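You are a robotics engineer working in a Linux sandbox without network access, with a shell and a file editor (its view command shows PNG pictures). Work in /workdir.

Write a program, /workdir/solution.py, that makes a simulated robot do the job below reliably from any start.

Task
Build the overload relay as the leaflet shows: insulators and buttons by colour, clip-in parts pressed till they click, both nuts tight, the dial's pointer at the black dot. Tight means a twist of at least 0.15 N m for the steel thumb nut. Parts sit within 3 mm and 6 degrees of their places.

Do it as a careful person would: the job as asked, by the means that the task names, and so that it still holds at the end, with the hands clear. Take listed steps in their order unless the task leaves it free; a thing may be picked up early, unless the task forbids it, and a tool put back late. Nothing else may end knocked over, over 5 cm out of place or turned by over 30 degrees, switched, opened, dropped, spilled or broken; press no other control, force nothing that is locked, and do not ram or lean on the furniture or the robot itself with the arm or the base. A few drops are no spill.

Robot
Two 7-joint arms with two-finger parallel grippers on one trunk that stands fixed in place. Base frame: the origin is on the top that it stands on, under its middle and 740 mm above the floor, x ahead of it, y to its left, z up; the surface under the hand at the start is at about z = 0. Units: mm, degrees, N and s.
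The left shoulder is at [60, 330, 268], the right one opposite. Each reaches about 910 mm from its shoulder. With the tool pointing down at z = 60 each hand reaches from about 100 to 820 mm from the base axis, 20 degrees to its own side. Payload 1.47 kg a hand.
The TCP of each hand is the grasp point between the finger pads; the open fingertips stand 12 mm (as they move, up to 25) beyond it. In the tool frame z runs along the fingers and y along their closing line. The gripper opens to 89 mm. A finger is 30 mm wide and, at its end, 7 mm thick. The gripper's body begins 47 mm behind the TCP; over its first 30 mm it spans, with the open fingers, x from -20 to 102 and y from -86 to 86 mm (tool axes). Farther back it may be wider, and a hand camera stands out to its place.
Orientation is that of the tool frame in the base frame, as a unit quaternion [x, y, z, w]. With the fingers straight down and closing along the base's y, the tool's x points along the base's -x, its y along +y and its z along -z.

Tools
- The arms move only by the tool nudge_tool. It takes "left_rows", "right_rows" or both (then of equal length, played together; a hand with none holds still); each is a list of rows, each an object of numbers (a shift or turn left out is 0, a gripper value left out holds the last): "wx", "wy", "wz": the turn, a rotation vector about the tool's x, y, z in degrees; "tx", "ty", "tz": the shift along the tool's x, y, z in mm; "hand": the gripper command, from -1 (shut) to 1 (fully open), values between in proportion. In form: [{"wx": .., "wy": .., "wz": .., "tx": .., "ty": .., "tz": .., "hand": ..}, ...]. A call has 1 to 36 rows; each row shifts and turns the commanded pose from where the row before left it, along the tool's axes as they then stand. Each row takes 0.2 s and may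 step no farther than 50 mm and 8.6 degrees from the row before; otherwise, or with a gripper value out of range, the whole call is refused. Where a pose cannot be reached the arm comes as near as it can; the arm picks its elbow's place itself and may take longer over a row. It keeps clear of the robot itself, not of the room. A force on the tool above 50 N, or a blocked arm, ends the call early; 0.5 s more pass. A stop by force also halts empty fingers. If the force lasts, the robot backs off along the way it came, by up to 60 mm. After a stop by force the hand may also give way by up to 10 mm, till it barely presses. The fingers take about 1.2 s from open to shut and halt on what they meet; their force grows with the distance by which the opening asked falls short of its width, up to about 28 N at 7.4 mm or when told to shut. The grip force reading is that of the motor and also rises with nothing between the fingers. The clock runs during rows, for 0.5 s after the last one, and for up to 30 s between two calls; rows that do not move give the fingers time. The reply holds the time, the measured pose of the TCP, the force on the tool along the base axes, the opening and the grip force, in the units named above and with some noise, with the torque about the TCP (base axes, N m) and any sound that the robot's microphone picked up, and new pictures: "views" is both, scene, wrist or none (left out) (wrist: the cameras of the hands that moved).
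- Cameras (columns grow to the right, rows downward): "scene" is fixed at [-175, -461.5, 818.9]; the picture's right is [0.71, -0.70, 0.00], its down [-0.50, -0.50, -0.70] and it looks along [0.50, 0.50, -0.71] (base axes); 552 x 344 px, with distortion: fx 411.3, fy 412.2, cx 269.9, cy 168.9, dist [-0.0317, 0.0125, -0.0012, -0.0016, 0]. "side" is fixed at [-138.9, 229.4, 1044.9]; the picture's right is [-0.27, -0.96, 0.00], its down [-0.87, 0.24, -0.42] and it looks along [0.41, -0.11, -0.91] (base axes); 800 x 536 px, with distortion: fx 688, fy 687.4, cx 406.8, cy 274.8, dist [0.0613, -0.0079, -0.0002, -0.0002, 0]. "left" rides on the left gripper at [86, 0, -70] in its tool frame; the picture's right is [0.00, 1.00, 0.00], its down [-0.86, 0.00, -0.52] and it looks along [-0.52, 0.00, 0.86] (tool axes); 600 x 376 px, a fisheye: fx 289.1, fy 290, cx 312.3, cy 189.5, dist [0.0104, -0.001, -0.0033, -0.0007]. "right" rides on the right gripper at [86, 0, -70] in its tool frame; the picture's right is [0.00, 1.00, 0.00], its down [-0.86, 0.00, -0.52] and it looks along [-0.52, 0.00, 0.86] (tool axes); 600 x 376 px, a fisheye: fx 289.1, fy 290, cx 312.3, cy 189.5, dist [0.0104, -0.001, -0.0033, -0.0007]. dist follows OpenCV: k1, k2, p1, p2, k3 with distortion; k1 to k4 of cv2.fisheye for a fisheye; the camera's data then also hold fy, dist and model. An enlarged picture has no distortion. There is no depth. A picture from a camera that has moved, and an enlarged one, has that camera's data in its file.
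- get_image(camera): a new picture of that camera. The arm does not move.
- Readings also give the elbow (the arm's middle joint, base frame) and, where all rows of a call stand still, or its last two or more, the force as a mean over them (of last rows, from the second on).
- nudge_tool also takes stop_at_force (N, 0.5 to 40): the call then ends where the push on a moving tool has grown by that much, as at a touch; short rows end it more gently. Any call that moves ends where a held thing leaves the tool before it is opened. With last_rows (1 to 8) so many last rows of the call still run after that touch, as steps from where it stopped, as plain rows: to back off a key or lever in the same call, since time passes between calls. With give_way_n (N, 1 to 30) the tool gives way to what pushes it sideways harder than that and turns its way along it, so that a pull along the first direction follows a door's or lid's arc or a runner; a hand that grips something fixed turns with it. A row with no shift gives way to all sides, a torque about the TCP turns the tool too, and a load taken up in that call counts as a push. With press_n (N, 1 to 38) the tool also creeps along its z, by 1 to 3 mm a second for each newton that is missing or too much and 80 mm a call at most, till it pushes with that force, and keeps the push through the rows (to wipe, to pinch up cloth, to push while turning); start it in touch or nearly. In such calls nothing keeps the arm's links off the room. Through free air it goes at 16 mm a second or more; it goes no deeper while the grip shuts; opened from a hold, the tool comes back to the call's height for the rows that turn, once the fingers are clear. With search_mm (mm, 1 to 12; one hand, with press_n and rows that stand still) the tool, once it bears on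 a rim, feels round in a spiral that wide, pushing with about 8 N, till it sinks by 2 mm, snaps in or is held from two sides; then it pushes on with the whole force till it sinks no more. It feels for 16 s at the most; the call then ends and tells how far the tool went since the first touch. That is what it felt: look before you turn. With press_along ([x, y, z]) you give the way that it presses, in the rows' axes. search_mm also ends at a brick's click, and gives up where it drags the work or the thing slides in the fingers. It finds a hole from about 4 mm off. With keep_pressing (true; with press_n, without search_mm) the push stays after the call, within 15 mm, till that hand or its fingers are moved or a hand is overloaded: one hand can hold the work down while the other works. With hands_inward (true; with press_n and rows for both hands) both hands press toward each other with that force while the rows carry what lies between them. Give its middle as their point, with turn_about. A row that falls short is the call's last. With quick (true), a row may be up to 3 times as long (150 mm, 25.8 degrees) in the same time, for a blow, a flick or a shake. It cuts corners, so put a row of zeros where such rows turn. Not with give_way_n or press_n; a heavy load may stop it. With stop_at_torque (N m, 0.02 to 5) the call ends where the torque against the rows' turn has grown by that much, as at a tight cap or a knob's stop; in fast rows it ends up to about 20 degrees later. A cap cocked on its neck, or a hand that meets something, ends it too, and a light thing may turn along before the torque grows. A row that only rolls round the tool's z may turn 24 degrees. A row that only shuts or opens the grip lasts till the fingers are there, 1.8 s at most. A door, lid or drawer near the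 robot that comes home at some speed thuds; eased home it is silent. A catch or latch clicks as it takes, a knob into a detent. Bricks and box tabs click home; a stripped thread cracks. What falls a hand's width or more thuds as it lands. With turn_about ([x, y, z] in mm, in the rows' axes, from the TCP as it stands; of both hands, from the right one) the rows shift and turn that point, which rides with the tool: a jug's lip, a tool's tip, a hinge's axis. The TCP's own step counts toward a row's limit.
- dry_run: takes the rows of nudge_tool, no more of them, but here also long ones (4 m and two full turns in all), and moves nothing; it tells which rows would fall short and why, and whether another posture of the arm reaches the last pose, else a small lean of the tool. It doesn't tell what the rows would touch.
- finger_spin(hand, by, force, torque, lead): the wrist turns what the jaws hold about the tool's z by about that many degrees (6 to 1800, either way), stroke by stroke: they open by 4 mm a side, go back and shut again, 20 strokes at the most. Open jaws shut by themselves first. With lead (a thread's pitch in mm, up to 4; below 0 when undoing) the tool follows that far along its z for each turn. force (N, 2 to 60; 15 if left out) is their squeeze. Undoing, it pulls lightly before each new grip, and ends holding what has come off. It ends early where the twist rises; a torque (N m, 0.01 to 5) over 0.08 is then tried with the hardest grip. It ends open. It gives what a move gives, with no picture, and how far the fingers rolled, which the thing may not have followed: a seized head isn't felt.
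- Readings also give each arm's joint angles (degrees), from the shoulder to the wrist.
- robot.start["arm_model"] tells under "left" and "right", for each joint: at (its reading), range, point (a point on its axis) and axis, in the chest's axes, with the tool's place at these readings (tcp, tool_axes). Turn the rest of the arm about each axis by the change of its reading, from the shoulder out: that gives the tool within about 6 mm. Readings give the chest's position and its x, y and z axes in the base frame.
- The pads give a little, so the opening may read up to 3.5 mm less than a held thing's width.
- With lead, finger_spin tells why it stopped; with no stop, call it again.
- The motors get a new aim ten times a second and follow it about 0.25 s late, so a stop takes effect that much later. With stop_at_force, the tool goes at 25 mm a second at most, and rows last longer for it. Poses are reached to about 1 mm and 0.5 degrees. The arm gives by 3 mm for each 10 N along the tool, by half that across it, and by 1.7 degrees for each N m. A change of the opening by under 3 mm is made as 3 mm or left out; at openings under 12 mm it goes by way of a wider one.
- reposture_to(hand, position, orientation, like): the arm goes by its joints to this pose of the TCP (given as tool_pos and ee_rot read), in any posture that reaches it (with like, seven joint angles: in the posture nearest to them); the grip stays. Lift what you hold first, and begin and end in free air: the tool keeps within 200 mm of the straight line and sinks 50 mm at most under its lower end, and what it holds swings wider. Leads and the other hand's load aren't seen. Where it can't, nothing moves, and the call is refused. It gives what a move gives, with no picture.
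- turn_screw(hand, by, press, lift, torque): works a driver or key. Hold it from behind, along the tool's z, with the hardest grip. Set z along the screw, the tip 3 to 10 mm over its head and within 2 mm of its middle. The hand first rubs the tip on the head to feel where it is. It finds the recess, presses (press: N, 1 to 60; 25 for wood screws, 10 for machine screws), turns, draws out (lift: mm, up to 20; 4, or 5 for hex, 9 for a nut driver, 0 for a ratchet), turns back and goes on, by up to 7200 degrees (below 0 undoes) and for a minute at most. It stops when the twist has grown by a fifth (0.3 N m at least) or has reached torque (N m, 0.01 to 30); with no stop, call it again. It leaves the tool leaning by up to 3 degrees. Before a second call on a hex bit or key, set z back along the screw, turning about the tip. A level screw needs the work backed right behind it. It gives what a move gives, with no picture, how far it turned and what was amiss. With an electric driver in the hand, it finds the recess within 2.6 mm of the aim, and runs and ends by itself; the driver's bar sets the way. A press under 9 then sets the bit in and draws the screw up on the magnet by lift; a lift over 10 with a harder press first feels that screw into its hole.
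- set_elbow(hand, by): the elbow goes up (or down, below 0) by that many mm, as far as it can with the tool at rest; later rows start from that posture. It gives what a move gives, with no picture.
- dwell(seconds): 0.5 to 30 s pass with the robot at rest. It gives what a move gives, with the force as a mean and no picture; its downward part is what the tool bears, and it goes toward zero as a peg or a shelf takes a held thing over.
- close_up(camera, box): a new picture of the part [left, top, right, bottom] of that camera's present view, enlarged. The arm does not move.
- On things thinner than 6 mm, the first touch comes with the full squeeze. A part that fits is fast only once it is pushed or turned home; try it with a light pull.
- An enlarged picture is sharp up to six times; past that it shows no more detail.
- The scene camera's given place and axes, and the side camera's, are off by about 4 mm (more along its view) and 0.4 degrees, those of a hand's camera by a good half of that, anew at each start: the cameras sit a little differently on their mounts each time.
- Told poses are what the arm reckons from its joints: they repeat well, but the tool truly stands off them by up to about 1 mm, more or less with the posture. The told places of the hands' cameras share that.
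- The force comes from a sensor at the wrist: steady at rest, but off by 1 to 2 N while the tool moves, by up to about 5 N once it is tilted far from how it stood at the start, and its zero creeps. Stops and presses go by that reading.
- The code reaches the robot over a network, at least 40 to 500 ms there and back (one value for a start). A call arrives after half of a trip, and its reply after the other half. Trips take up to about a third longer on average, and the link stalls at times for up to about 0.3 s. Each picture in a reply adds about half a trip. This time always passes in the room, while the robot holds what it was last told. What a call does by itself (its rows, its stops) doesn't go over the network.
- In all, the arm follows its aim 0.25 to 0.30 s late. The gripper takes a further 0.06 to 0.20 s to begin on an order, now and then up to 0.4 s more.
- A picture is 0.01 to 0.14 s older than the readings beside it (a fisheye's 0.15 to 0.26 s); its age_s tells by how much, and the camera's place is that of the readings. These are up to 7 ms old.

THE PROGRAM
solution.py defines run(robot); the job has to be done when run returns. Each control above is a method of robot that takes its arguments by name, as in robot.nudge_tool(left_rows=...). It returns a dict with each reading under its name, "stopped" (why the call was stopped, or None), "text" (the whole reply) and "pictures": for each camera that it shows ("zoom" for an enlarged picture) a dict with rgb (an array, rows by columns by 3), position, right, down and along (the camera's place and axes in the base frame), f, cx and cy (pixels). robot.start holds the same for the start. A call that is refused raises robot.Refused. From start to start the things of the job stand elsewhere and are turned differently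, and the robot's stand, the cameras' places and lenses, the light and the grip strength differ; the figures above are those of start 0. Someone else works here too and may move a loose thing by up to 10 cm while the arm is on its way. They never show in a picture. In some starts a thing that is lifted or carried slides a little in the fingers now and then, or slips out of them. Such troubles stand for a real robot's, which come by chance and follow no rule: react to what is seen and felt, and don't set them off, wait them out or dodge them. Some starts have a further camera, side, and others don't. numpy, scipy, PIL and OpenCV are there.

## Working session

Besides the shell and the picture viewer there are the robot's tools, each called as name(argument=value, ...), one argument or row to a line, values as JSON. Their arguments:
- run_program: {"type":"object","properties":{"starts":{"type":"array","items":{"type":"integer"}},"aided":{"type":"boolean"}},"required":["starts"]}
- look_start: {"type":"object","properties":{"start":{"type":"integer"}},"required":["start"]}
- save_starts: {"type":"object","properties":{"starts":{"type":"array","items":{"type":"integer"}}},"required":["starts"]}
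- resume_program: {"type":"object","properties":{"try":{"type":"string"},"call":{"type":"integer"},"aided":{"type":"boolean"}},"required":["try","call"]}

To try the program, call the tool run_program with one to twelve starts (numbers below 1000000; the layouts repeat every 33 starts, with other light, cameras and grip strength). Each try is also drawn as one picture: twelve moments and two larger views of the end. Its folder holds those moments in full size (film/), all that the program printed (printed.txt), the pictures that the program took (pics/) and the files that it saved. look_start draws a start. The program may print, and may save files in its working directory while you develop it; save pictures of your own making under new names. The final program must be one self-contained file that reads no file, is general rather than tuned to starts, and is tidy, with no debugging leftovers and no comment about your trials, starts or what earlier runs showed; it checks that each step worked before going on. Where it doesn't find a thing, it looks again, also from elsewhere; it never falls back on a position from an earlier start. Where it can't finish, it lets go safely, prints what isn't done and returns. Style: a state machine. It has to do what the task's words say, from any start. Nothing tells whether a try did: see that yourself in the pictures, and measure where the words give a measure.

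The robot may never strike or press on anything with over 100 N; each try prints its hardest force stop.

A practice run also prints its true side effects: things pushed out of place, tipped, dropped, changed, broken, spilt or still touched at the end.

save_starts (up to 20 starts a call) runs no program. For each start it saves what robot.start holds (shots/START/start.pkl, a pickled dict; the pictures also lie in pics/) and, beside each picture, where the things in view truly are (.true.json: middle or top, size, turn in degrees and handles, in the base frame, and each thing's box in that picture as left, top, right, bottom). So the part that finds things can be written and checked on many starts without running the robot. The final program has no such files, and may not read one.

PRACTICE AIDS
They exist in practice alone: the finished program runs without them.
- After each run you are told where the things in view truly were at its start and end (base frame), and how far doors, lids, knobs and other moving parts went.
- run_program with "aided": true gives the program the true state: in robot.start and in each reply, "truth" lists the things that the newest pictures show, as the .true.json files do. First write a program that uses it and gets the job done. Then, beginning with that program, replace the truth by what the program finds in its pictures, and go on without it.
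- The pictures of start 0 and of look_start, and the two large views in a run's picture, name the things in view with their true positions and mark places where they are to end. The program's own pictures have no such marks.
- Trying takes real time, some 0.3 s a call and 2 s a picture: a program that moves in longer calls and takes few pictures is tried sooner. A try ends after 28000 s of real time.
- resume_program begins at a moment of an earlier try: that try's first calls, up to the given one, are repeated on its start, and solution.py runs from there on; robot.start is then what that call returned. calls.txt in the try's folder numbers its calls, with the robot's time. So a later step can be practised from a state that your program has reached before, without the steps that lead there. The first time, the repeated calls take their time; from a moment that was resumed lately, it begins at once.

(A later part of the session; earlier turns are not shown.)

```bash
cd /workdir && wc -l src/*.py && cat src/s1_geom.py src/s2_shape.py src/s3_models.py
```

```text
    88 src/s1_geom.py
   146 src/s2_shape.py
   104 src/s3_models.py
   154 src/s3_parts.py
   126 src/s4_vision.py
   147 src/s5_find.py
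    84 src/s6_arm.py
   247 src/s7_plan.py
   242 src/s8_rig.py
   180 src/s9_sight.py
   131 src/sa_scout.py
   206 src/sb_carry.py
   229 src/sc_fit.py
   154 src/sd_main.py
  2238 total
"""Builds the overload relay of the leaflet with two arms.

The hand cameras are calibrated on the fixture, the parts are found by fitting their
shapes to the pictures, and a state machine takes each part from the table to its seat.
"""
import contextlib
import copy
import enum
import itertools

import cv2
import numpy as np
from scipy.optimize import least_squares
from scipy.spatial.transform import Rotation

HANDS = ("left", "right")
X, Y, Z = np.eye(3)


# ---------------------------------------------------------------------------------------
# Geometry. A pose is a 4 x 4 matrix; lengths are in mm and angles in degrees.
# ---------------------------------------------------------------------------------------

def unit(v):
    v = np.asarray(v, float)
    return v / np.maximum(np.linalg.norm(v, axis=-1, keepdims=True), 1e-12)


def dots(a, b):
    return np.einsum("...i,...i->...", a, b)


def wrap(angle):
    return (angle + 180.0) % 360.0 - 180.0


def shift(x=0.0, y=0.0, z=0.0):
    pose = np.eye(4)
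    pose[:3, 3] = x, y, z
    return pose


def turn(x=0.0, y=0.0, z=0.0):
    """The pose that turns by a rotation vector."""
    pose = np.eye(4)
    pose[:3, :3] = cv2.Rodrigues(np.radians([x, y, z]))[0]
    return pose


def step(six):
    return shift(*six[:3]) @ turn(*six[3:])


def inverse(pose):
    out = np.eye(4)
    out[:3, :3] = pose[:3, :3].T
    out[:3, 3] = -pose[:3, :3].T @ pose[:3, 3]
    return out


def apply(pose, points):
    return np.asarray(points, float) @ pose[:3, :3].T + pose[:3, 3]


def turn_of(pose):
    return Rotation.from_matrix(pose[:3, :3]).as_rotvec(degrees=True)


def apart(a, b):
    """The distance and the angle between two poses."""
    cosine = (np.sum(a[:3, :3] * b[:3, :3]) - 1) / 2
    return np.linalg.norm(a[:3, 3] - b[:3, 3]), np.degrees(np.arccos(np.clip(cosine, -1, 1)))


def between(a, b, share):
    pose = a @ turn(*(share * turn_of(inverse(a) @ b)))
    pose[:3, 3] = a[:3, 3] + share * (b[:3, 3] - a[:3, 3])
    return pose


def heading(v):
    return np.degrees(np.arctan2(v[1], v[0]))


def angle_between(a, b):
    return np.degrees(np.arccos(np.clip(unit(a) @ unit(b), -1, 1)))


# ---------------------------------------------------------------------------------------
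# Shapes: boxes and cylinders, with the edges that a camera sees of them
# ---------------------------------------------------------------------------------------

class Solid:
    """A box or an upright cylinder with rounded edges. Of no height, it is a mark on a top or bottom face."""

    def __init__(self, is_round, size, heights, at, colour, rounding, edges):
        self.is_round, self.colour, self.rounding, self.edges = is_round, colour, rounding, edges
        self.centre = np.array([*at, np.mean(heights)], float)
        self.half = np.array([*size, heights[1] - heights[0]], float) / 2
        self.is_mark = self.half[2] == 0

    def shifted(self, offset):
        solid = copy.copy(self)
        solid.centre = self.centre + offset
        return solid

    def edge_samples(self, spacing):
        """Rows of point, tangent and the two normals that meet there, on the unrounded core."""
        half = np.maximum(self.half - self.rounding, 0)
        ends = (1,) if self.is_mark and "t" in self.edges else (1, -1)
        rows = []

        def along(length):
            count = max(2, int(round(2 * length / spacing)))
            return (np.arange(count) + 0.5) / count * 2 * length - length

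        if self.is_round:
            count = max(10, int(2 * np.pi * half[0] / spacing))
            for end, angle in itertools.product(ends, (np.arange(count) + 0.5) * 2 * np.pi / count):
                out = np.array([np.cos(angle), np.sin(angle), 0])
                if ("t" if end > 0 else "b") in self.edges:
                    rows.append((out * half[0] + end * half[2] * Z, np.cross(Z, out), end * Z, out))
            if "s" in self.edges and not self.is_mark:
                rows += [(z * Z, side * Z, 0 * Z, 0 * Z) for z in along(half[2]) for side in (1, -1)]
        else:
            for end, side, (a, b) in itertools.product(ends, (1, -1), ((X, Y), (Y, X))):
                if ("t" if end > 0 else "b") in self.edges:
                    rows += [(s * a + half * (side * b + end * Z), a, end * Z, side * b) for s in along(half @ a)]
            if "s" in self.edges and not self.is_mark:
                for i, j in itertools.product((1, -1), (1, -1)):
                    rows += [(half * (i, j, 0) + z * Z, Z, i * X, j * Y) for z in along(half[2])]
        rows = np.array(rows, float).reshape(-1, 4, 3)
        rows[:, 0] += self.centre
        return rows

    def entry(self, eye, rays, shrink=0.0):
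        """Where each ray from the eye enters the solid, in lengths of the ray; inf if it misses."""
        start, half = eye - self.centre, np.maximum(self.half - shrink, 0.01)
        rays = np.where(np.abs(rays) < 1e-9, 1e-9, rays)
        low, high = (-half - start) / rays, (half - start) / rays
        near, far = np.minimum(low, high), np.maximum(low, high)
        if self.is_round:
            a = rays[:, 0] ** 2 + rays[:, 1] ** 2
            b = rays[:, :2] @ start[:2]
            square = b * b - a * (start[:2] @ start[:2] - half[0] ** 2)
            root = np.sqrt(np.maximum(square, 0))
            near, far = np.maximum((-b - root) / a, near[:, 2]), np.minimum((-b + root) / a, far[:, 2])
        else:
            near, far = near.max(1), far.min(1)
        return np.where((near < far) & (far > 0), near, np.inf)

    def distance(self, points):
        """How far points lie outside the solid (below 0: inside)."""
        q = np.abs(points - self.centre)
        if self.is_round:
            q = np.stack([np.hypot(q[..., 0], q[..., 1]), q[..., 2]], -1) - self.half[1:]
        else:
            q = q - self.half
        return np.linalg.norm(np.maximum(q, 0), axis=-1) + np.minimum(q.max(-1), 0)


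def box(width, depth, z0, z1, colour=None, at=(0, 0), rounding=0.0, edges="tbs"):
    """edges tells which are looked for in pictures: those of the top, the bottom, the sides."""
    return Solid(False, (width, depth), (z0, z1), at, colour, rounding, edges)


def cylinder(diameter, z0, z1, colour=None, at=(0, 0), rounding=0.0, edges="tbs"):
    return Solid(True, (diameter, diameter), (z0, z1), at, colour, rounding, edges)


class Shape:
    """Solids joined to one thing; leeway is how much more room than its size it is given."""

    def __init__(self, solids, spacing=2.0, leeway=0.0):
        self.solids, self.leeway = solids, leeway
        self.bodies = [s for s in solids if not s.is_mark]
        samples = [s.edge_samples(spacing) for s in solids]
        self.owner = np.concatenate([np.full(len(rows), k) for k, rows in enumerate(samples)]).astype(int)
        self.point, self.tangent, self.first, self.second = np.concatenate(samples).transpose(1, 0, 2)
        self.is_flank = ~self.first.any(1)
        self.is_mark = np.array([s.is_mark for s in solids])[self.owner]
        self.radius = np.where(self.is_flank, np.array([s.half[0] for s in solids])[self.owner],
                               np.array([s.rounding for s in solids])[self.owner])
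        self.low = np.min([s.centre - s.half for s in solids], 0)
        self.high = np.max([s.centre + s.half for s in solids], 0)
        self.corners = np.array(list(itertools.product(*zip(self.low, self.high))))
        self.centre = (self.low + self.high) / 2
        self.reach = np.linalg.norm(self.high - self.low) / 2

    def outline(self, eye):
        """The edge points that face an eye, and their numbers."""
        sight = unit(self.point - eye)
        facing = -np.stack([dots(self.first, sight), dots(self.second, sight)])
        across = unit(np.cross(self.tangent, sight))
        middle = unit(self.first + self.second)
        across[dots(across, middle) < 0] *= -1
        rim = (facing.max(0) > 0) & (facing.min(0) < 0.02)
        crease = (facing.min(0) > 0.15) & (self.radius < 0.45)
        keep = np.where(self.is_mark, facing[0] > 0.2, rim | crease | self.is_flank)
        keep &= np.abs(dots(self.tangent, sight)) < 0.95
        points = self.point + self.radius[:, None] * np.where(crease[:, None], middle, across)
        return points[keep], np.flatnonzero(keep)

    def hides(self, eye, points, grow=0.0):
        rays = points - eye
        hidden = np.zeros(len(points), bool)
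        for solid in self.bodies:
            hidden |= solid.entry(eye, rays, 0.1 + 0.45 * solid.rounding - grow) < 1
        return hidden

    def first_hit(self, eye, points):
        """The number of the solid that an eye sees toward each point; -1 where it sees none."""
        rays = points - eye
        depths = np.array([s.entry(eye, rays, 0.15 * s.rounding) for s in self.solids])
        return np.where(np.isfinite(depths.min(0)), depths.argmin(0), -1)

    def distance(self, points):
        return np.min([s.distance(points) for s in self.bodies], 0)

    def lowest(self, pose):
        """The height of its lowest point."""
        up = pose[2, :3]
        depths = [s.half[0] * np.hypot(*up[:2]) + s.half[2] * abs(up[2]) if s.is_round else s.half @ np.abs(up)
                  for s in self.bodies]
        return pose[2, 3] + min(s.centre @ up - depth for s, depth in zip(self.bodies, depths))

    def balls(self):
        """Rows of centre and radius that roughly fill its bounding box."""
        radius = max(5.0, np.min(self.high - self.low) / 2)
        inner = np.maximum((self.high - self.low) / 2 - 0.7 * radius, 0)
        axes = [np.linspace(-h, h, int(1.5 * h / radius) + 2) for h in inner]
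        return np.array([(*(self.centre + p), radius) for p in itertools.product(*axes)])


# ---------------------------------------------------------------------------------------
# The bench and the parts. The bench frame lies on the table under the fixture's middle,
# x to the right, y toward the wall. A part's frame lies under its middle, as it is built in.
# ---------------------------------------------------------------------------------------

SIDES = (-1, 1)
POLES = (-40.0, 0.0, 40.0)
PHASES = ("red", "yellow", "blue")
STEMS = (-26.0, -3.0, 24.0)
STEM_COLOURS = ("red", "blue", "brass")
STUDS = (-55.0, 55.0)
PIN_ROW, HEATER_ROW, STUD_ROW = -43.0, -6.5, 34.0
FLOOR = 15.0
TABLE_LOW, TABLE_HIGH = np.array([-615, -385]), np.array([615, 425])


def plate(width, depth, height):
    corners = [(i * (width / 2 - 7), j * (depth / 2 - 7)) for i in SIDES for j in SIDES]
    return ([box(width, depth, 0, height, "cream", rounding=1.0)]
            + [cylinder(7.5, height + 0.2, height + 0.2, "grey", at) for at in corners])


HOUSING = ([box(132, 108, 10, 15.2, "black", edges=""), box(132.1, 84.2, 10, 36.1, "black", (0, 12), 0.8, "t"),
            box(126.1, 41.1, 36, 36, "black", (0, HEATER_ROW)), box(126.1, 34, 36, 36, "black", (0, STUD_ROW))]
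           + [cylinder(15.9, 15, 27.4, "black", (u, PIN_ROW), 0.8, "ts") for u in POLES]
           + [box(8.15, 18.15, 15.4, 15.4, colour, (u + 14, PIN_ROW)) for u, colour in zip(POLES, PHASES)]
           + [cylinder(11.3, 15, 62, "black", (u, STUD_ROW), 0.5, "ts") for u in STUDS]
           + [cylinder(6.05, 62, 74.7, "grey", (u, STUD_ROW), 1.0, "ts") for u in STUDS])
FIXTURE = Shape(plate(184, 156, 10) + [box(145, 121, 10, 15, "cream", edges="")] + HOUSING, 3.0)
PIN_STAND = Shape(plate(136, 76, 8)
                  + [cylinder(16, 8, 20, "cream", (u, 20), 0.5, "ts") for u in (-44, 0, 44)]
                  + [cylinder(7, 8, 18, "cream", (u, -20), 0.5, "ts") for u in (-44, 0, 44)], 3.0)
BARRIER_STAND = Shape(plate(96, 68, 8) + [box(11, 34, 8, 18, "cream", (u, 0), edges="") for u in (-22, 22)], 3.0)
PIN_STAND_AT, BARRIER_STAND_AT = shift(195, -58), shift(-290, 82)
LEAFLET = Shape([box(420, 300, -3, 0, "white", (0, 150), edges="")], leeway=8)
LEAFLET_LEAN = shift(z=2) @ turn(x=60)
LEAFLET_FACES = (LEAFLET_LEAN, LEAFLET_LEAN @ shift(y=300) @ turn(x=-142), shift(z=3))
ARM_PLATE = Shape([box(170, 132, -10, 0, "black", (-5, 0))], 3.0)
ARM_FOOT = Shape([cylinder(128, 0, 12, edges=""), cylinder(94, 0, 150, edges=""), box(44, 56, 10, 60, at=(-68, 0), edges="")])
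MAST_FOOT = Shape([cylinder(110, -10, 36, edges=""), cylinder(84, 0, 105, edges=""),
                   box(184, 58, 100, 120, at=(-21, 0), edges="")], leeway=4)
MAST = Shape([cylinder(42, 0, 900, edges="")], leeway=8)
MAST_AT = shift(1, 0, 110) @ turn(y=-14.5)

BARRIER = Shape([box(3, 40, 0, 34, "rust", rounding=0.6)], 1.5)
HEATER = Shape([box(24, 20.1, 0, 10, "white", rounding=1.0), box(6.2, 16.2, 10, 35, "copper", rounding=0.5, edges="t"),
                box(1.6, 12, 35, 42.5, "steel", edges="s"), box(1.5, 9, 42.5, 44, "steel", edges="t")]
               + [box(6.7, 16.8, z - 0.9, z + 0.9, "copper", rounding=0.3) for z in 12.7 + 3.215 * np.arange(7)]
               + [cylinder(4.8, 10.1, 10.1, "steel", (8 * i, 0)) for i in SIDES], 1.5)
TRIP_BAR = Shape([box(104, 20, 0, 8, "white")] + [box(4, 13.2, 8, 8, "hole", (u, 0)) for u in POLES]
                 + [box(4, 13.2, 0, 0, "hole", (u, 0), edges="b") for u in POLES])
BLOCK = Shape([box(72, 24, 0, 36, "grey", rounding=1.0), box(4.1, 7.8, 0.2, 8, "grey", (38.05, 0), 0.3)]
              + [cylinder(9, 36, 44, colour, (u, 0), 0.2, "ts") for u, colour in zip(STEMS, STEM_COLOURS)]
              + [cylinder(5.45, 44, 59, colour, (u, 0), 1.5, "ts") for u, colour in zip(STEMS, STEM_COLOURS)]
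              + [box(7.95, 24.4, 25, 32.9, "brass", (u, 0)) for u in (-27, -9, 9, 27)])
PIN = Shape([cylinder(8, 0, 12, "copper", rounding=1.5, edges="bs"), cylinder(13, 12, 20, "copper", rounding=0.2),
             cylinder(8, 20, 53.7, "copper", rounding=1.5, edges="ts")], 1.0)
COVER = Shape([box(132, 84, 0, 29, "grey", edges="tb"), box(78, 26, 29, 39, "grey", (3, -15), 1.0, "ts"),
               box(71.3, 20, 39.2, 39.2, "white", (3, -15)), cylinder(4.4, 29.1, 29.1, "black", (24, 37.5))]
              + [cylinder(7.2, 29, 29, "hole", (u, 22)) for u in STUDS]
              + [cylinder(9, 29, 29, "hole", (u, 22)) for u in STEMS])
NUT = Shape([cylinder(21.3, 2.7, 12, "steel"), cylinder(12, 0, 2.7, "steel", edges="bs"), cylinder(6.6, 11.3, 11.3),
             cylinder(21, 12.01, 12.01, "grey", edges=""), cylinder(6.6, 12.04, 12.04, "hole", edges=""),
             cylinder(21, 2.69, 2.69, "grey", edges=""), cylinder(6.6, 0, 0, "hole", edges="b")], 1.0)
INSULATORS = {colour: Shape([cylinder(12.6, 0, 24, colour, rounding=0.4), cylinder(8.4, 23.1, 23.1),
                             cylinder(8.5, 24.01, 24.01, "hole", edges="")], 1.0) for colour in PHASES}
STEM_HOLE = [cylinder(6, 0.9, 0.9, edges="b"), cylinder(6, 0, 0, "hole", edges="")]
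BUTTONS = {colour: Shape([cylinder(14.8, 0, 8, colour, edges="bs"), cylinder(14.3, 8, 11.7, colour, edges="ts"),
                          cylinder(12.5, 11.7, 13, colour, edges="t")] + STEM_HOLE, 1.0) for colour in STEM_COLOURS[:2]}
DIAL = Shape([cylinder(23.1, 0, 9, "white", edges="bs"), cylinder(22.6, 9, 11, "white", edges="t"),
              cylinder(20.6, 11, 12, "white", edges="t"), box(2, 9.2, 12.2, 12.2, "black", (0, 5.6))] + STEM_HOLE, 1.0)


def fingertip(gap):
    """How far the fingertips stand beyond the TCP at an opening."""
    return np.sqrt(53 ** 2 - (gap / 2 - 9.5) ** 2) - 28


def hand_shape(gap):
    """What of a hand can hide something from a camera, in the tool frame."""
    tip = fingertip(gap)
    solids = [box(60, 104, -150, -47, at=(5, 0), edges=""), box(164, 34, -121, -82, at=(24, 0), edges="")]
    for side in SIDES:
        solids += [box(32, 6.5, tip - 42, tip, at=(0, side * (gap / 2 + 3.25)), edges=""),
                   box(24, 12.5, tip - 42, tip - 10, at=(0, side * (gap / 2 + 6.25)), edges=""),
                   box(32, 20, tip - 80, tip - 39, at=(0, side * (gap / 2 + 10)), edges=""),
                   box(22, 52, tip - 90, tip - 48, at=(0, side * (gap / 2 + 26)), edges="")]
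    return Shape(solids, leeway=0.8)


def hand_balls(gap):
    """Rows of centre and radius that fill the hand, in the tool frame."""
    tip, half = fingertip(gap), gap / 2
    finger = ([(x, half + 3, tip - z, 3) for x in np.linspace(-13, 13, 7) for z in (3, 8)]
              + [(x, half + 6.3, tip - z, 6.3) for x in (-10, 0, 10) for z in (15, 22, 29, 36)]
              + [(x, half + 10.5, tip - 46, 8) for x in (-8, 8)]
              + [(0, half + 25, tip - 60, 11), (0, half + 38, tip - 75, 15)])
    body = ([(x, y, -60, 13) for x in (-11, 5, 21) for y in np.linspace(-39, 39, 5)]
            + [(3, y, -85, 31) for y in (-23, 0, 23)] + [(1, y, -120, 38) for y in (-14, 14)]
            + [(-45, y, z, 16) for y in (-8, 8) for z in (-93, -110)]
            + [(92, 0, -82, 19), (72, 0, -100, 10), (55, 0, -112, 10)])
    return np.concatenate([finger, np.array(finger) * (1, -1, 1, 1), body])
```

```bash
cd /workdir && cat src/s3_parts.py src/s4_vision.py
```

```text
# ---------------------------------------------------------------------------------------
# The kinds of parts: how they lie, how they are taken and where they go
# ---------------------------------------------------------------------------------------

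UPRIGHT = np.eye(4)
POINTING_DOWN = turn(y=180)


def spun(attitude, period, pitch=12):
    return [turn(z=angle) @ attitude for angle in np.arange(0, period, pitch)]


ONE_WAY, TWO_WAYS, ROUND = [UPRIGHT], spun(UPRIGHT, 360, 180), spun(UPRIGHT, 360, 15)
ON_RIM_OR_TOP = [spun(turn(x=90), 360, 15), [turn(x=180)]]


def either_way_up(symmetries, height):
    return symmetries + [symmetry @ shift(z=height) @ turn(y=180) for symmetry in symmetries]


class Use(enum.Enum):
    """What a hold serves for: to fit the part, to pass it to the other hand, to tip it over or to move it."""

    FIT, PASS, TIP, MOVE = range(4)


class Hold:
    """A way to take a part. tool is the tool's pose in the part's frame.

    In a leaning hold the lower corners of the fingertips reach as deep as the upright tips would.
    """

    def __init__(self, use, pointing, closing, width, tips, cost=0.0, rolls=TWO_WAYS, lean=0.0):
        self.use = Use.MOVE if use is Use.FIT and abs(lean) > 15 else use
        self.pointing, self.width, self.cost, self.rolls = pointing, width, cost + abs(lean) / 3, rolls
        pose = shift(*tips)
        pose[:3, :3] = np.array([np.cross(closing, pointing), closing, pointing]).T
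        sine, cosine = abs(np.sin(np.radians(lean))), np.cos(np.radians(lean))
        forward = np.sign(lean) * cosine * max(16 - 4 / max(sine, 0.01), 0)
        self.tool = pose @ shift(forward, 0, -16 * sine) @ turn(y=lean) @ shift(z=-fingertip(width))


def leaning(*hold):
    return [Hold(*hold, lean=lean) for lean in range(-36, 37, 12)]


def tipping_holds(width, height):
    """Holds on a squat round part that lies on its rim or its top; it turns upright as the camera is raised."""
    return [Hold(Use.TIP, -Y, -X, width, (0, -3, 16), 0, ONE_WAY),
            Hold(Use.TIP, Z, X, width, (0, width / 2 - 14, height - 0.8), -4, ONE_WAY, lean=-14)]


def moving_holds(shape):
    """Holds along the axes of a part, down to those with no more than an edge of the pads on it."""
    holds = []
    for (axis, closing, across), side in itertools.product(itertools.permutations((X, Y, Z)), SIDES):
        flats = {solid: (solid.half * (Z if solid.is_round and not closing @ Z else 1)) for solid in shape.bodies}
        low = min((solid.centre - flat) @ across for solid, flat in flats.items()) - 12.5
        high = max((solid.centre + flat) @ across for solid, flat in flats.items()) + 12.5
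        for middle in np.linspace(low, high, 2 * int((high - low) / 22) + 3):
            between_pads = [solid for solid in flats if abs(solid.centre @ across - middle) < solid.half @ across + 17.5]
            solid = max(between_pads, key=lambda solid: solid.half @ closing)
            aside, width = middle - solid.centre @ across, 2 * solid.half @ closing
            depth = min(solid.half @ axis - 0.7, 8 - flats[solid] @ axis, 2.5)
            if abs(aside) < flats[solid] @ across + 13 and width < 80:
                tips, cost = solid.centre + aside * across + side * depth * axis, 6 + abs(middle - shape.centre @ across) / 8
                leans = (0, -24, 24) if abs(aside) < flats[solid] @ across + 1 else (0,)
                holds += [Hold(Use.MOVE, side * axis, closing, width, tips, cost, lean=lean) for lean in leans]
    return holds


class Kind:
    """laid, fallen: groups of the ways it rests when laid out, and of those only after a fall.

    symmetries: the moves that leave it as it is; likenesses: those that leave its outer form.
    """

    def __init__(self, name, shape, tint, laid, fallen, symmetries, holds, likenesses=None):
        self.name, self.shape, self.tint, self.laid, self.attitudes = name, shape, tint, laid, laid + fallen
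        self.symmetries, self.likenesses = symmetries, likenesses or symmetries
        self.holds = sorted(holds + moving_holds(shape), key=lambda hold: hold.cost)

    def levelled(self, pose):
        """A pose, turned about the part's middle into the nearest attitude in which it rests."""
        ups = np.array([(group[0] @ likeness)[2, :3] for group in self.attitudes for likeness in self.likenesses])
        up = pose[:3, :3] @ ups[np.argmax(ups @ pose[2, :3])]
        pivot = shift(*apply(pose, self.shape.centre))
        return pivot @ turn(*unit(np.cross(up, Z)) * angle_between(up, Z)) @ inverse(pivot) @ pose


class Thing:
    """A part at a pose; merit tells how well a picture bore that out."""

    def __init__(self, kind, pose, merit=1.0, is_fitted=False):
        self.kind, self.name, self.shape, self.pose, self.merit = kind, kind.name, kind.shape, pose, merit
        self.is_fitted = is_fitted

    @property
    def centre(self):
        return apply(self.pose, self.shape.centre)

    @property
    def weight(self):
        return (self.merit - 0.3) * self.shape.reach ** 0.3


KINDS = {kind.name: kind for kind in [
    Kind("barrier", BARRIER, "rust", [spun(UPRIGHT, 180), spun(turn(y=90), 180)], [], either_way_up(TWO_WAYS, 34),
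         leaning(Use.FIT, -Z, X, 3, (0, 0, 23)) + leaning(Use.PASS, X, Y, 40, (0.8, 0, 4), 1)
         + leaning(Use.PASS, -Y, X, 3, (0, 9, 3), 1)),
    Kind("heater", HEATER, "copper", [spun(UPRIGHT, 180), spun(turn(x=95), 360)], [spun(turn(y=108), 360)], TWO_WAYS,
         leaning(Use.FIT, -Z, X, 6.7, (0, 0, 24)) + leaning(Use.PASS, -Y, X, 24, (0, -5, 2), 1)
         + leaning(Use.PASS, -X, Y, 20.1, (-5, 0, 2), 1)),
    Kind("trip bar", TRIP_BAR, "white", [spun(UPRIGHT, 180, 6)], [spun(turn(x=90), 180, 6)], either_way_up(TWO_WAYS, 8),
         leaning(Use.FIT, -Z, Y, 20, (0, 0, 1.5)) + leaning(Use.PASS, -Y, Z, 8, (38, -5, 4), 1)),
    Kind("contact block", BLOCK, "red", [spun(attitude, 360, 8) for attitude in (UPRIGHT, turn(x=90), turn(x=-90))],
         [spun(turn(y=-90), 360, 8)], ONE_WAY,
         leaning(Use.FIT, -Z, Y, 24, (0, 0, 23)) + leaning(Use.PASS, -X, Y, 24, (18, 0, 2), 1)
         + leaning(Use.PASS, -Y, X, 72, (0, -8, 26), 1, ONE_WAY) + leaning(Use.PASS, Y, -X, 72, (0, 8, 26), 1, ONE_WAY)),
    Kind("copper pin", PIN, "copper", [ONE_WAY, spun(turn(x=93), 360)], [], ROUND,
         leaning(Use.FIT, -Z, X, 8, (0, 0, 23)) + leaning(Use.PASS, -Y, X, 13, (0, -3, 4), 1)),
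    *[Kind(f"{colour} insulator", shape, colour, [ONE_WAY, spun(turn(x=90), 180, 15)], [], either_way_up(ROUND, 24),
           leaning(Use.FIT, -Z, X, 12.8, (0, 0, 14)) + leaning(Use.PASS, -Y, X, 12.8, (0, -4, -6), 1))
      for colour, shape in INSULATORS.items()],
    Kind("cover", COVER, "grey", [spun(UPRIGHT, 360, 6)], [], ONE_WAY, leaning(Use.FIT, -Z, Y, 26, (0, -15, 30.5))),
    Kind("thumb nut", NUT, "grey", [ONE_WAY], ON_RIM_OR_TOP, ROUND,
         leaning(Use.FIT, -Z, X, 21.3, (0, 0, 3)) + tipping_holds(21.3, 12)),
    *[Kind(f"{colour} button", shape, colour, [ONE_WAY], ON_RIM_OR_TOP, ROUND,
           leaning(Use.FIT, -Z, X, 14.9, (0, 0, 2.5)) + tipping_holds(14.9, 13)) for colour, shape in BUTTONS.items()],
    Kind("dial", DIAL, "white", [ROUND], ON_RIM_OR_TOP, ONE_WAY,
         leaning(Use.FIT, -Z, Y, 22.9, (0, 0, 2.5)) + tipping_holds(22.9, 12), likenesses=ROUND)]}


class Job:
    """A part to be fitted: its seat in the bench frame, and how far over it the part meets its guides.

    push: the fingers' opening and the height on the part at which they can press it from above.
    """

    def __init__(self, name, u, v, z, entry, fastening, push=None):
        self.kind, self.seat, self.entry, self.fastening, self.push = KINDS[name], shift(u, v, z), entry, fastening, push


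JOBS = ([Job("barrier", u, HEATER_ROW, FLOOR, 21, "lay") for u in (-20, 20)]
        + [Job("heater", u, HEATER_ROW, FLOOR, 7, "clip") for u in POLES]
        + [Job("trip bar", 0, HEATER_ROW, 50, 9, "lay"), Job("contact block", 0, STUD_ROW, FLOOR, 9, "clip", (14, 36))]
        + [Job("copper pin", u, PIN_ROW, FLOOR, 12, "clip") for u in POLES]
        + [Job(f"{colour} insulator", u, PIN_ROW, 35, 34, "lay") for u, colour in zip(POLES, PHASES)]
        + [Job("cover", 0, 12, 36, 14, "lay")]
        + [Job("thumb nut", u, STUD_ROW, 65, 10, "screw") for u in STUDS]
        + [Job(f"{colour} button", u, STUD_ROW, 65, 9, "clip", (0, 13)) for colour, u in zip(BUTTONS, STEMS)]
        + [Job("dial", STEMS[2], STUD_ROW, 66, 8, "clip", (0, 12))])


# ---------------------------------------------------------------------------------------
# Pictures, and fitting shapes to their edges
# ---------------------------------------------------------------------------------------

class View:
    """A picture with its camera. A hand camera's place is corrected by its mount's error."""

    def __init__(self, picture, tool, mount=None):
        self.rgb = picture["rgb"]
        self.size = np.array(self.rgb.shape[1::-1])
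        self.focal = np.array([picture["f"], picture.get("fy", picture["f"])])
        self.principal = np.array([picture["cx"], picture["cy"]]) - 0.5
        self.model, self.dist = picture.get("model"), picture.get("dist")
        self.tool, self.white, self.hands, self.arm_balls = tool, np.ones(3), [], np.zeros((0, 4))
        self.told = shift(*picture["position"])
        axes = np.array([picture["right"], picture["down"], picture["along"]]).T
        self.told[:3, :3] = Rotation.from_matrix(axes).as_matrix()
        self.camera = self.told if mount is None else self.corrected(mount)
        self.tone = cv2.GaussianBlur(np.sqrt(self.rgb.astype(np.float32) + 12), (0, 0), 0.8)

    def corrected(self, mount):
        axes = self.tool[:3, :3]
        camera = turn(*(axes @ mount[3:])) @ self.told
        camera[:3, 3] = self.told[:3, 3] + axes @ mount[:3]
        return camera

    @property
    def eye(self):
        return self.camera[:3, 3]

    def project(self, points, camera=None):
        v = apply(inverse(self.camera if camera is None else camera), points)
        if self.model == "fisheye":
            theta = np.arctan2(np.hypot(v[..., 0], v[..., 1]), v[..., 2])[..., None]
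            square = np.minimum(theta, 1.4) ** 2
            flat = unit(v[..., :2]) * theta * np.polyval([*self.dist[::-1], 1], square)
        else:
            flat = v[..., :2] / np.maximum(v[..., 2:], 1.0)
        return flat * self.focal + self.principal

    def rays(self, pixels):
        flat = (np.asarray(pixels, float) - self.principal) / self.focal
        return np.concatenate([flat, np.ones_like(flat[..., :1])], -1) @ self.camera[:3, :3].T

    def on_level(self, pixels, height):
        rays = self.rays(pixels)
        return self.eye + rays * ((height - self.eye[2]) / np.minimum(rays[..., 2:], -1e-3))

    def scale_at(self, point):
        """Pixels per mm."""
        return self.focal[0] / max((point - self.eye) @ self.camera[:3, 2], 20)

    def inside(self, pixels, border=2):
        return np.all((pixels >= border) & (pixels <= self.size - 1 - border), -1)

    def hidden(self, points, blockers):
        return behind_balls(self.eye, points, self.arm_balls) | behind_bodies(self.eye, points, [*blockers, *self.hands])

    def edges(self, shape, pose, most=2000):
        """The edge points that a shape shows (in its own frame), their numbers, pixels and normals."""
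        eye = apply(inverse(pose), self.eye)
        points, numbers = (rows[::len(rows) // most + 1] for rows in shape.outline(eye))
        keep = ~shape.hides(eye, points + shape.is_mark[numbers, None] * shape.first[numbers])
        points, numbers = points[keep], numbers[keep]
        pixels, ahead = self.project(apply(pose, [points, points + 0.2 * shape.tangent[numbers]]))
        return points, numbers, pixels, unit(ahead - pixels)[:, ::-1] * (1, -1)

    def visible_edges(self, shape, pose, blockers=()):
        points, _, pixels, _ = edges = self.edges(shape, pose)
        keep = self.inside(pixels, 4) & ~self.hidden(apply(pose, points), blockers)
        return [rows[keep] for rows in edges]

    def slopes(self, pixels, normals, span):
        """The contrast across edges, at whole pixels from -span to span along their normals."""
        offsets = np.arange(-span - 1, span + 2)
        grid = (pixels[:, None] + offsets[:, None] * normals[:, None]).astype(np.float32)
        sideways = (normals[:, None, ::-1] * (1, -1)).astype(np.float32)
        tone = sum(cv2.remap(self.tone, grid + k * sideways, None, cv2.INTER_LINEAR,
                             borderMode=cv2.BORDER_REPLICATE) for k in (-1.5, 0, 1.5)) / 3
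        return np.linalg.norm(tone[:, 2:] - tone[:, :-2], axis=2) / 2

    def nearest_edges(self, pixels, normals, span):
        """For each point: how far along its normal the picture has an edge, and how surely."""
        slope = self.slopes(pixels, normals, span + 1)
        before, here, after = slope[:, :-2], slope[:, 1:-1], slope[:, 2:]
        offsets = np.arange(-span, span + 1)
        merit = np.where((here >= before) & (here > after), here / (here + 0.35), 0)
        best = np.argmax(merit * np.exp(-0.6 * (offsets / span) ** 2), 1)
        rows = np.arange(len(best))
        a, b, c = before[rows, best], here[rows, best], after[rows, best]
        fine = np.clip(0.5 * (c - a) / np.maximum(2 * b - a - c, 1e-6), -0.5, 0.5)
        return offsets[best] + fine, np.clip((b - 0.08) / 0.2, 0, 1) * (merit[rows, best] > 0)


class Match:
    """Edge points of a shape, paired with the nearest edges of one picture."""

    def __init__(self, view, shape, pose, blockers, reach):
        self.view = view
        self.points, self.numbers, pixels, self.normals = view.visible_edges(shape, pose, blockers)
        self.scale = view.scale_at(apply(pose, shape.centre))
        self.span = int(np.clip(np.ceil(reach * self.scale), 2, 50))
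        self.offsets = self.trust = np.zeros(0)
        if len(pixels):
            self.offsets, self.trust = view.nearest_edges(pixels, self.normals, self.span)
        self.found = pixels + self.offsets[:, None] * self.normals

    def misfit(self, pose, camera=None):
        return dots(self.view.project(apply(pose, self.points), camera) - self.found, self.normals)


def robust_solve(misfit, start, matches, slack=1.0):
    """Gauss-Newton with Tukey weights, for unknowns that are expected within 1 of zero."""
    trust = np.concatenate([m.trust for m in matches])
    limit = np.concatenate([np.full(len(m.trust), slack * m.span) for m in matches])
    base = misfit(start)
    slope = np.stack([(misfit(start + 0.01 * e) - base) / 0.01 for e in np.eye(len(start))], 1)
    change = np.zeros(len(start))
    for tighten in (2.0, 1.2, 0.8, 0.6, 0.6):
        ratio = (base + slope @ change) / (limit * tighten)
        weight = trust * np.maximum(1 - ratio ** 2, 0) ** 2 / (0.5 * limit) ** 2
        normal = (slope.T * weight) @ slope + np.eye(len(start))
        change = -np.linalg.solve(normal, (slope.T * weight) @ base + start)
    return start + change
```

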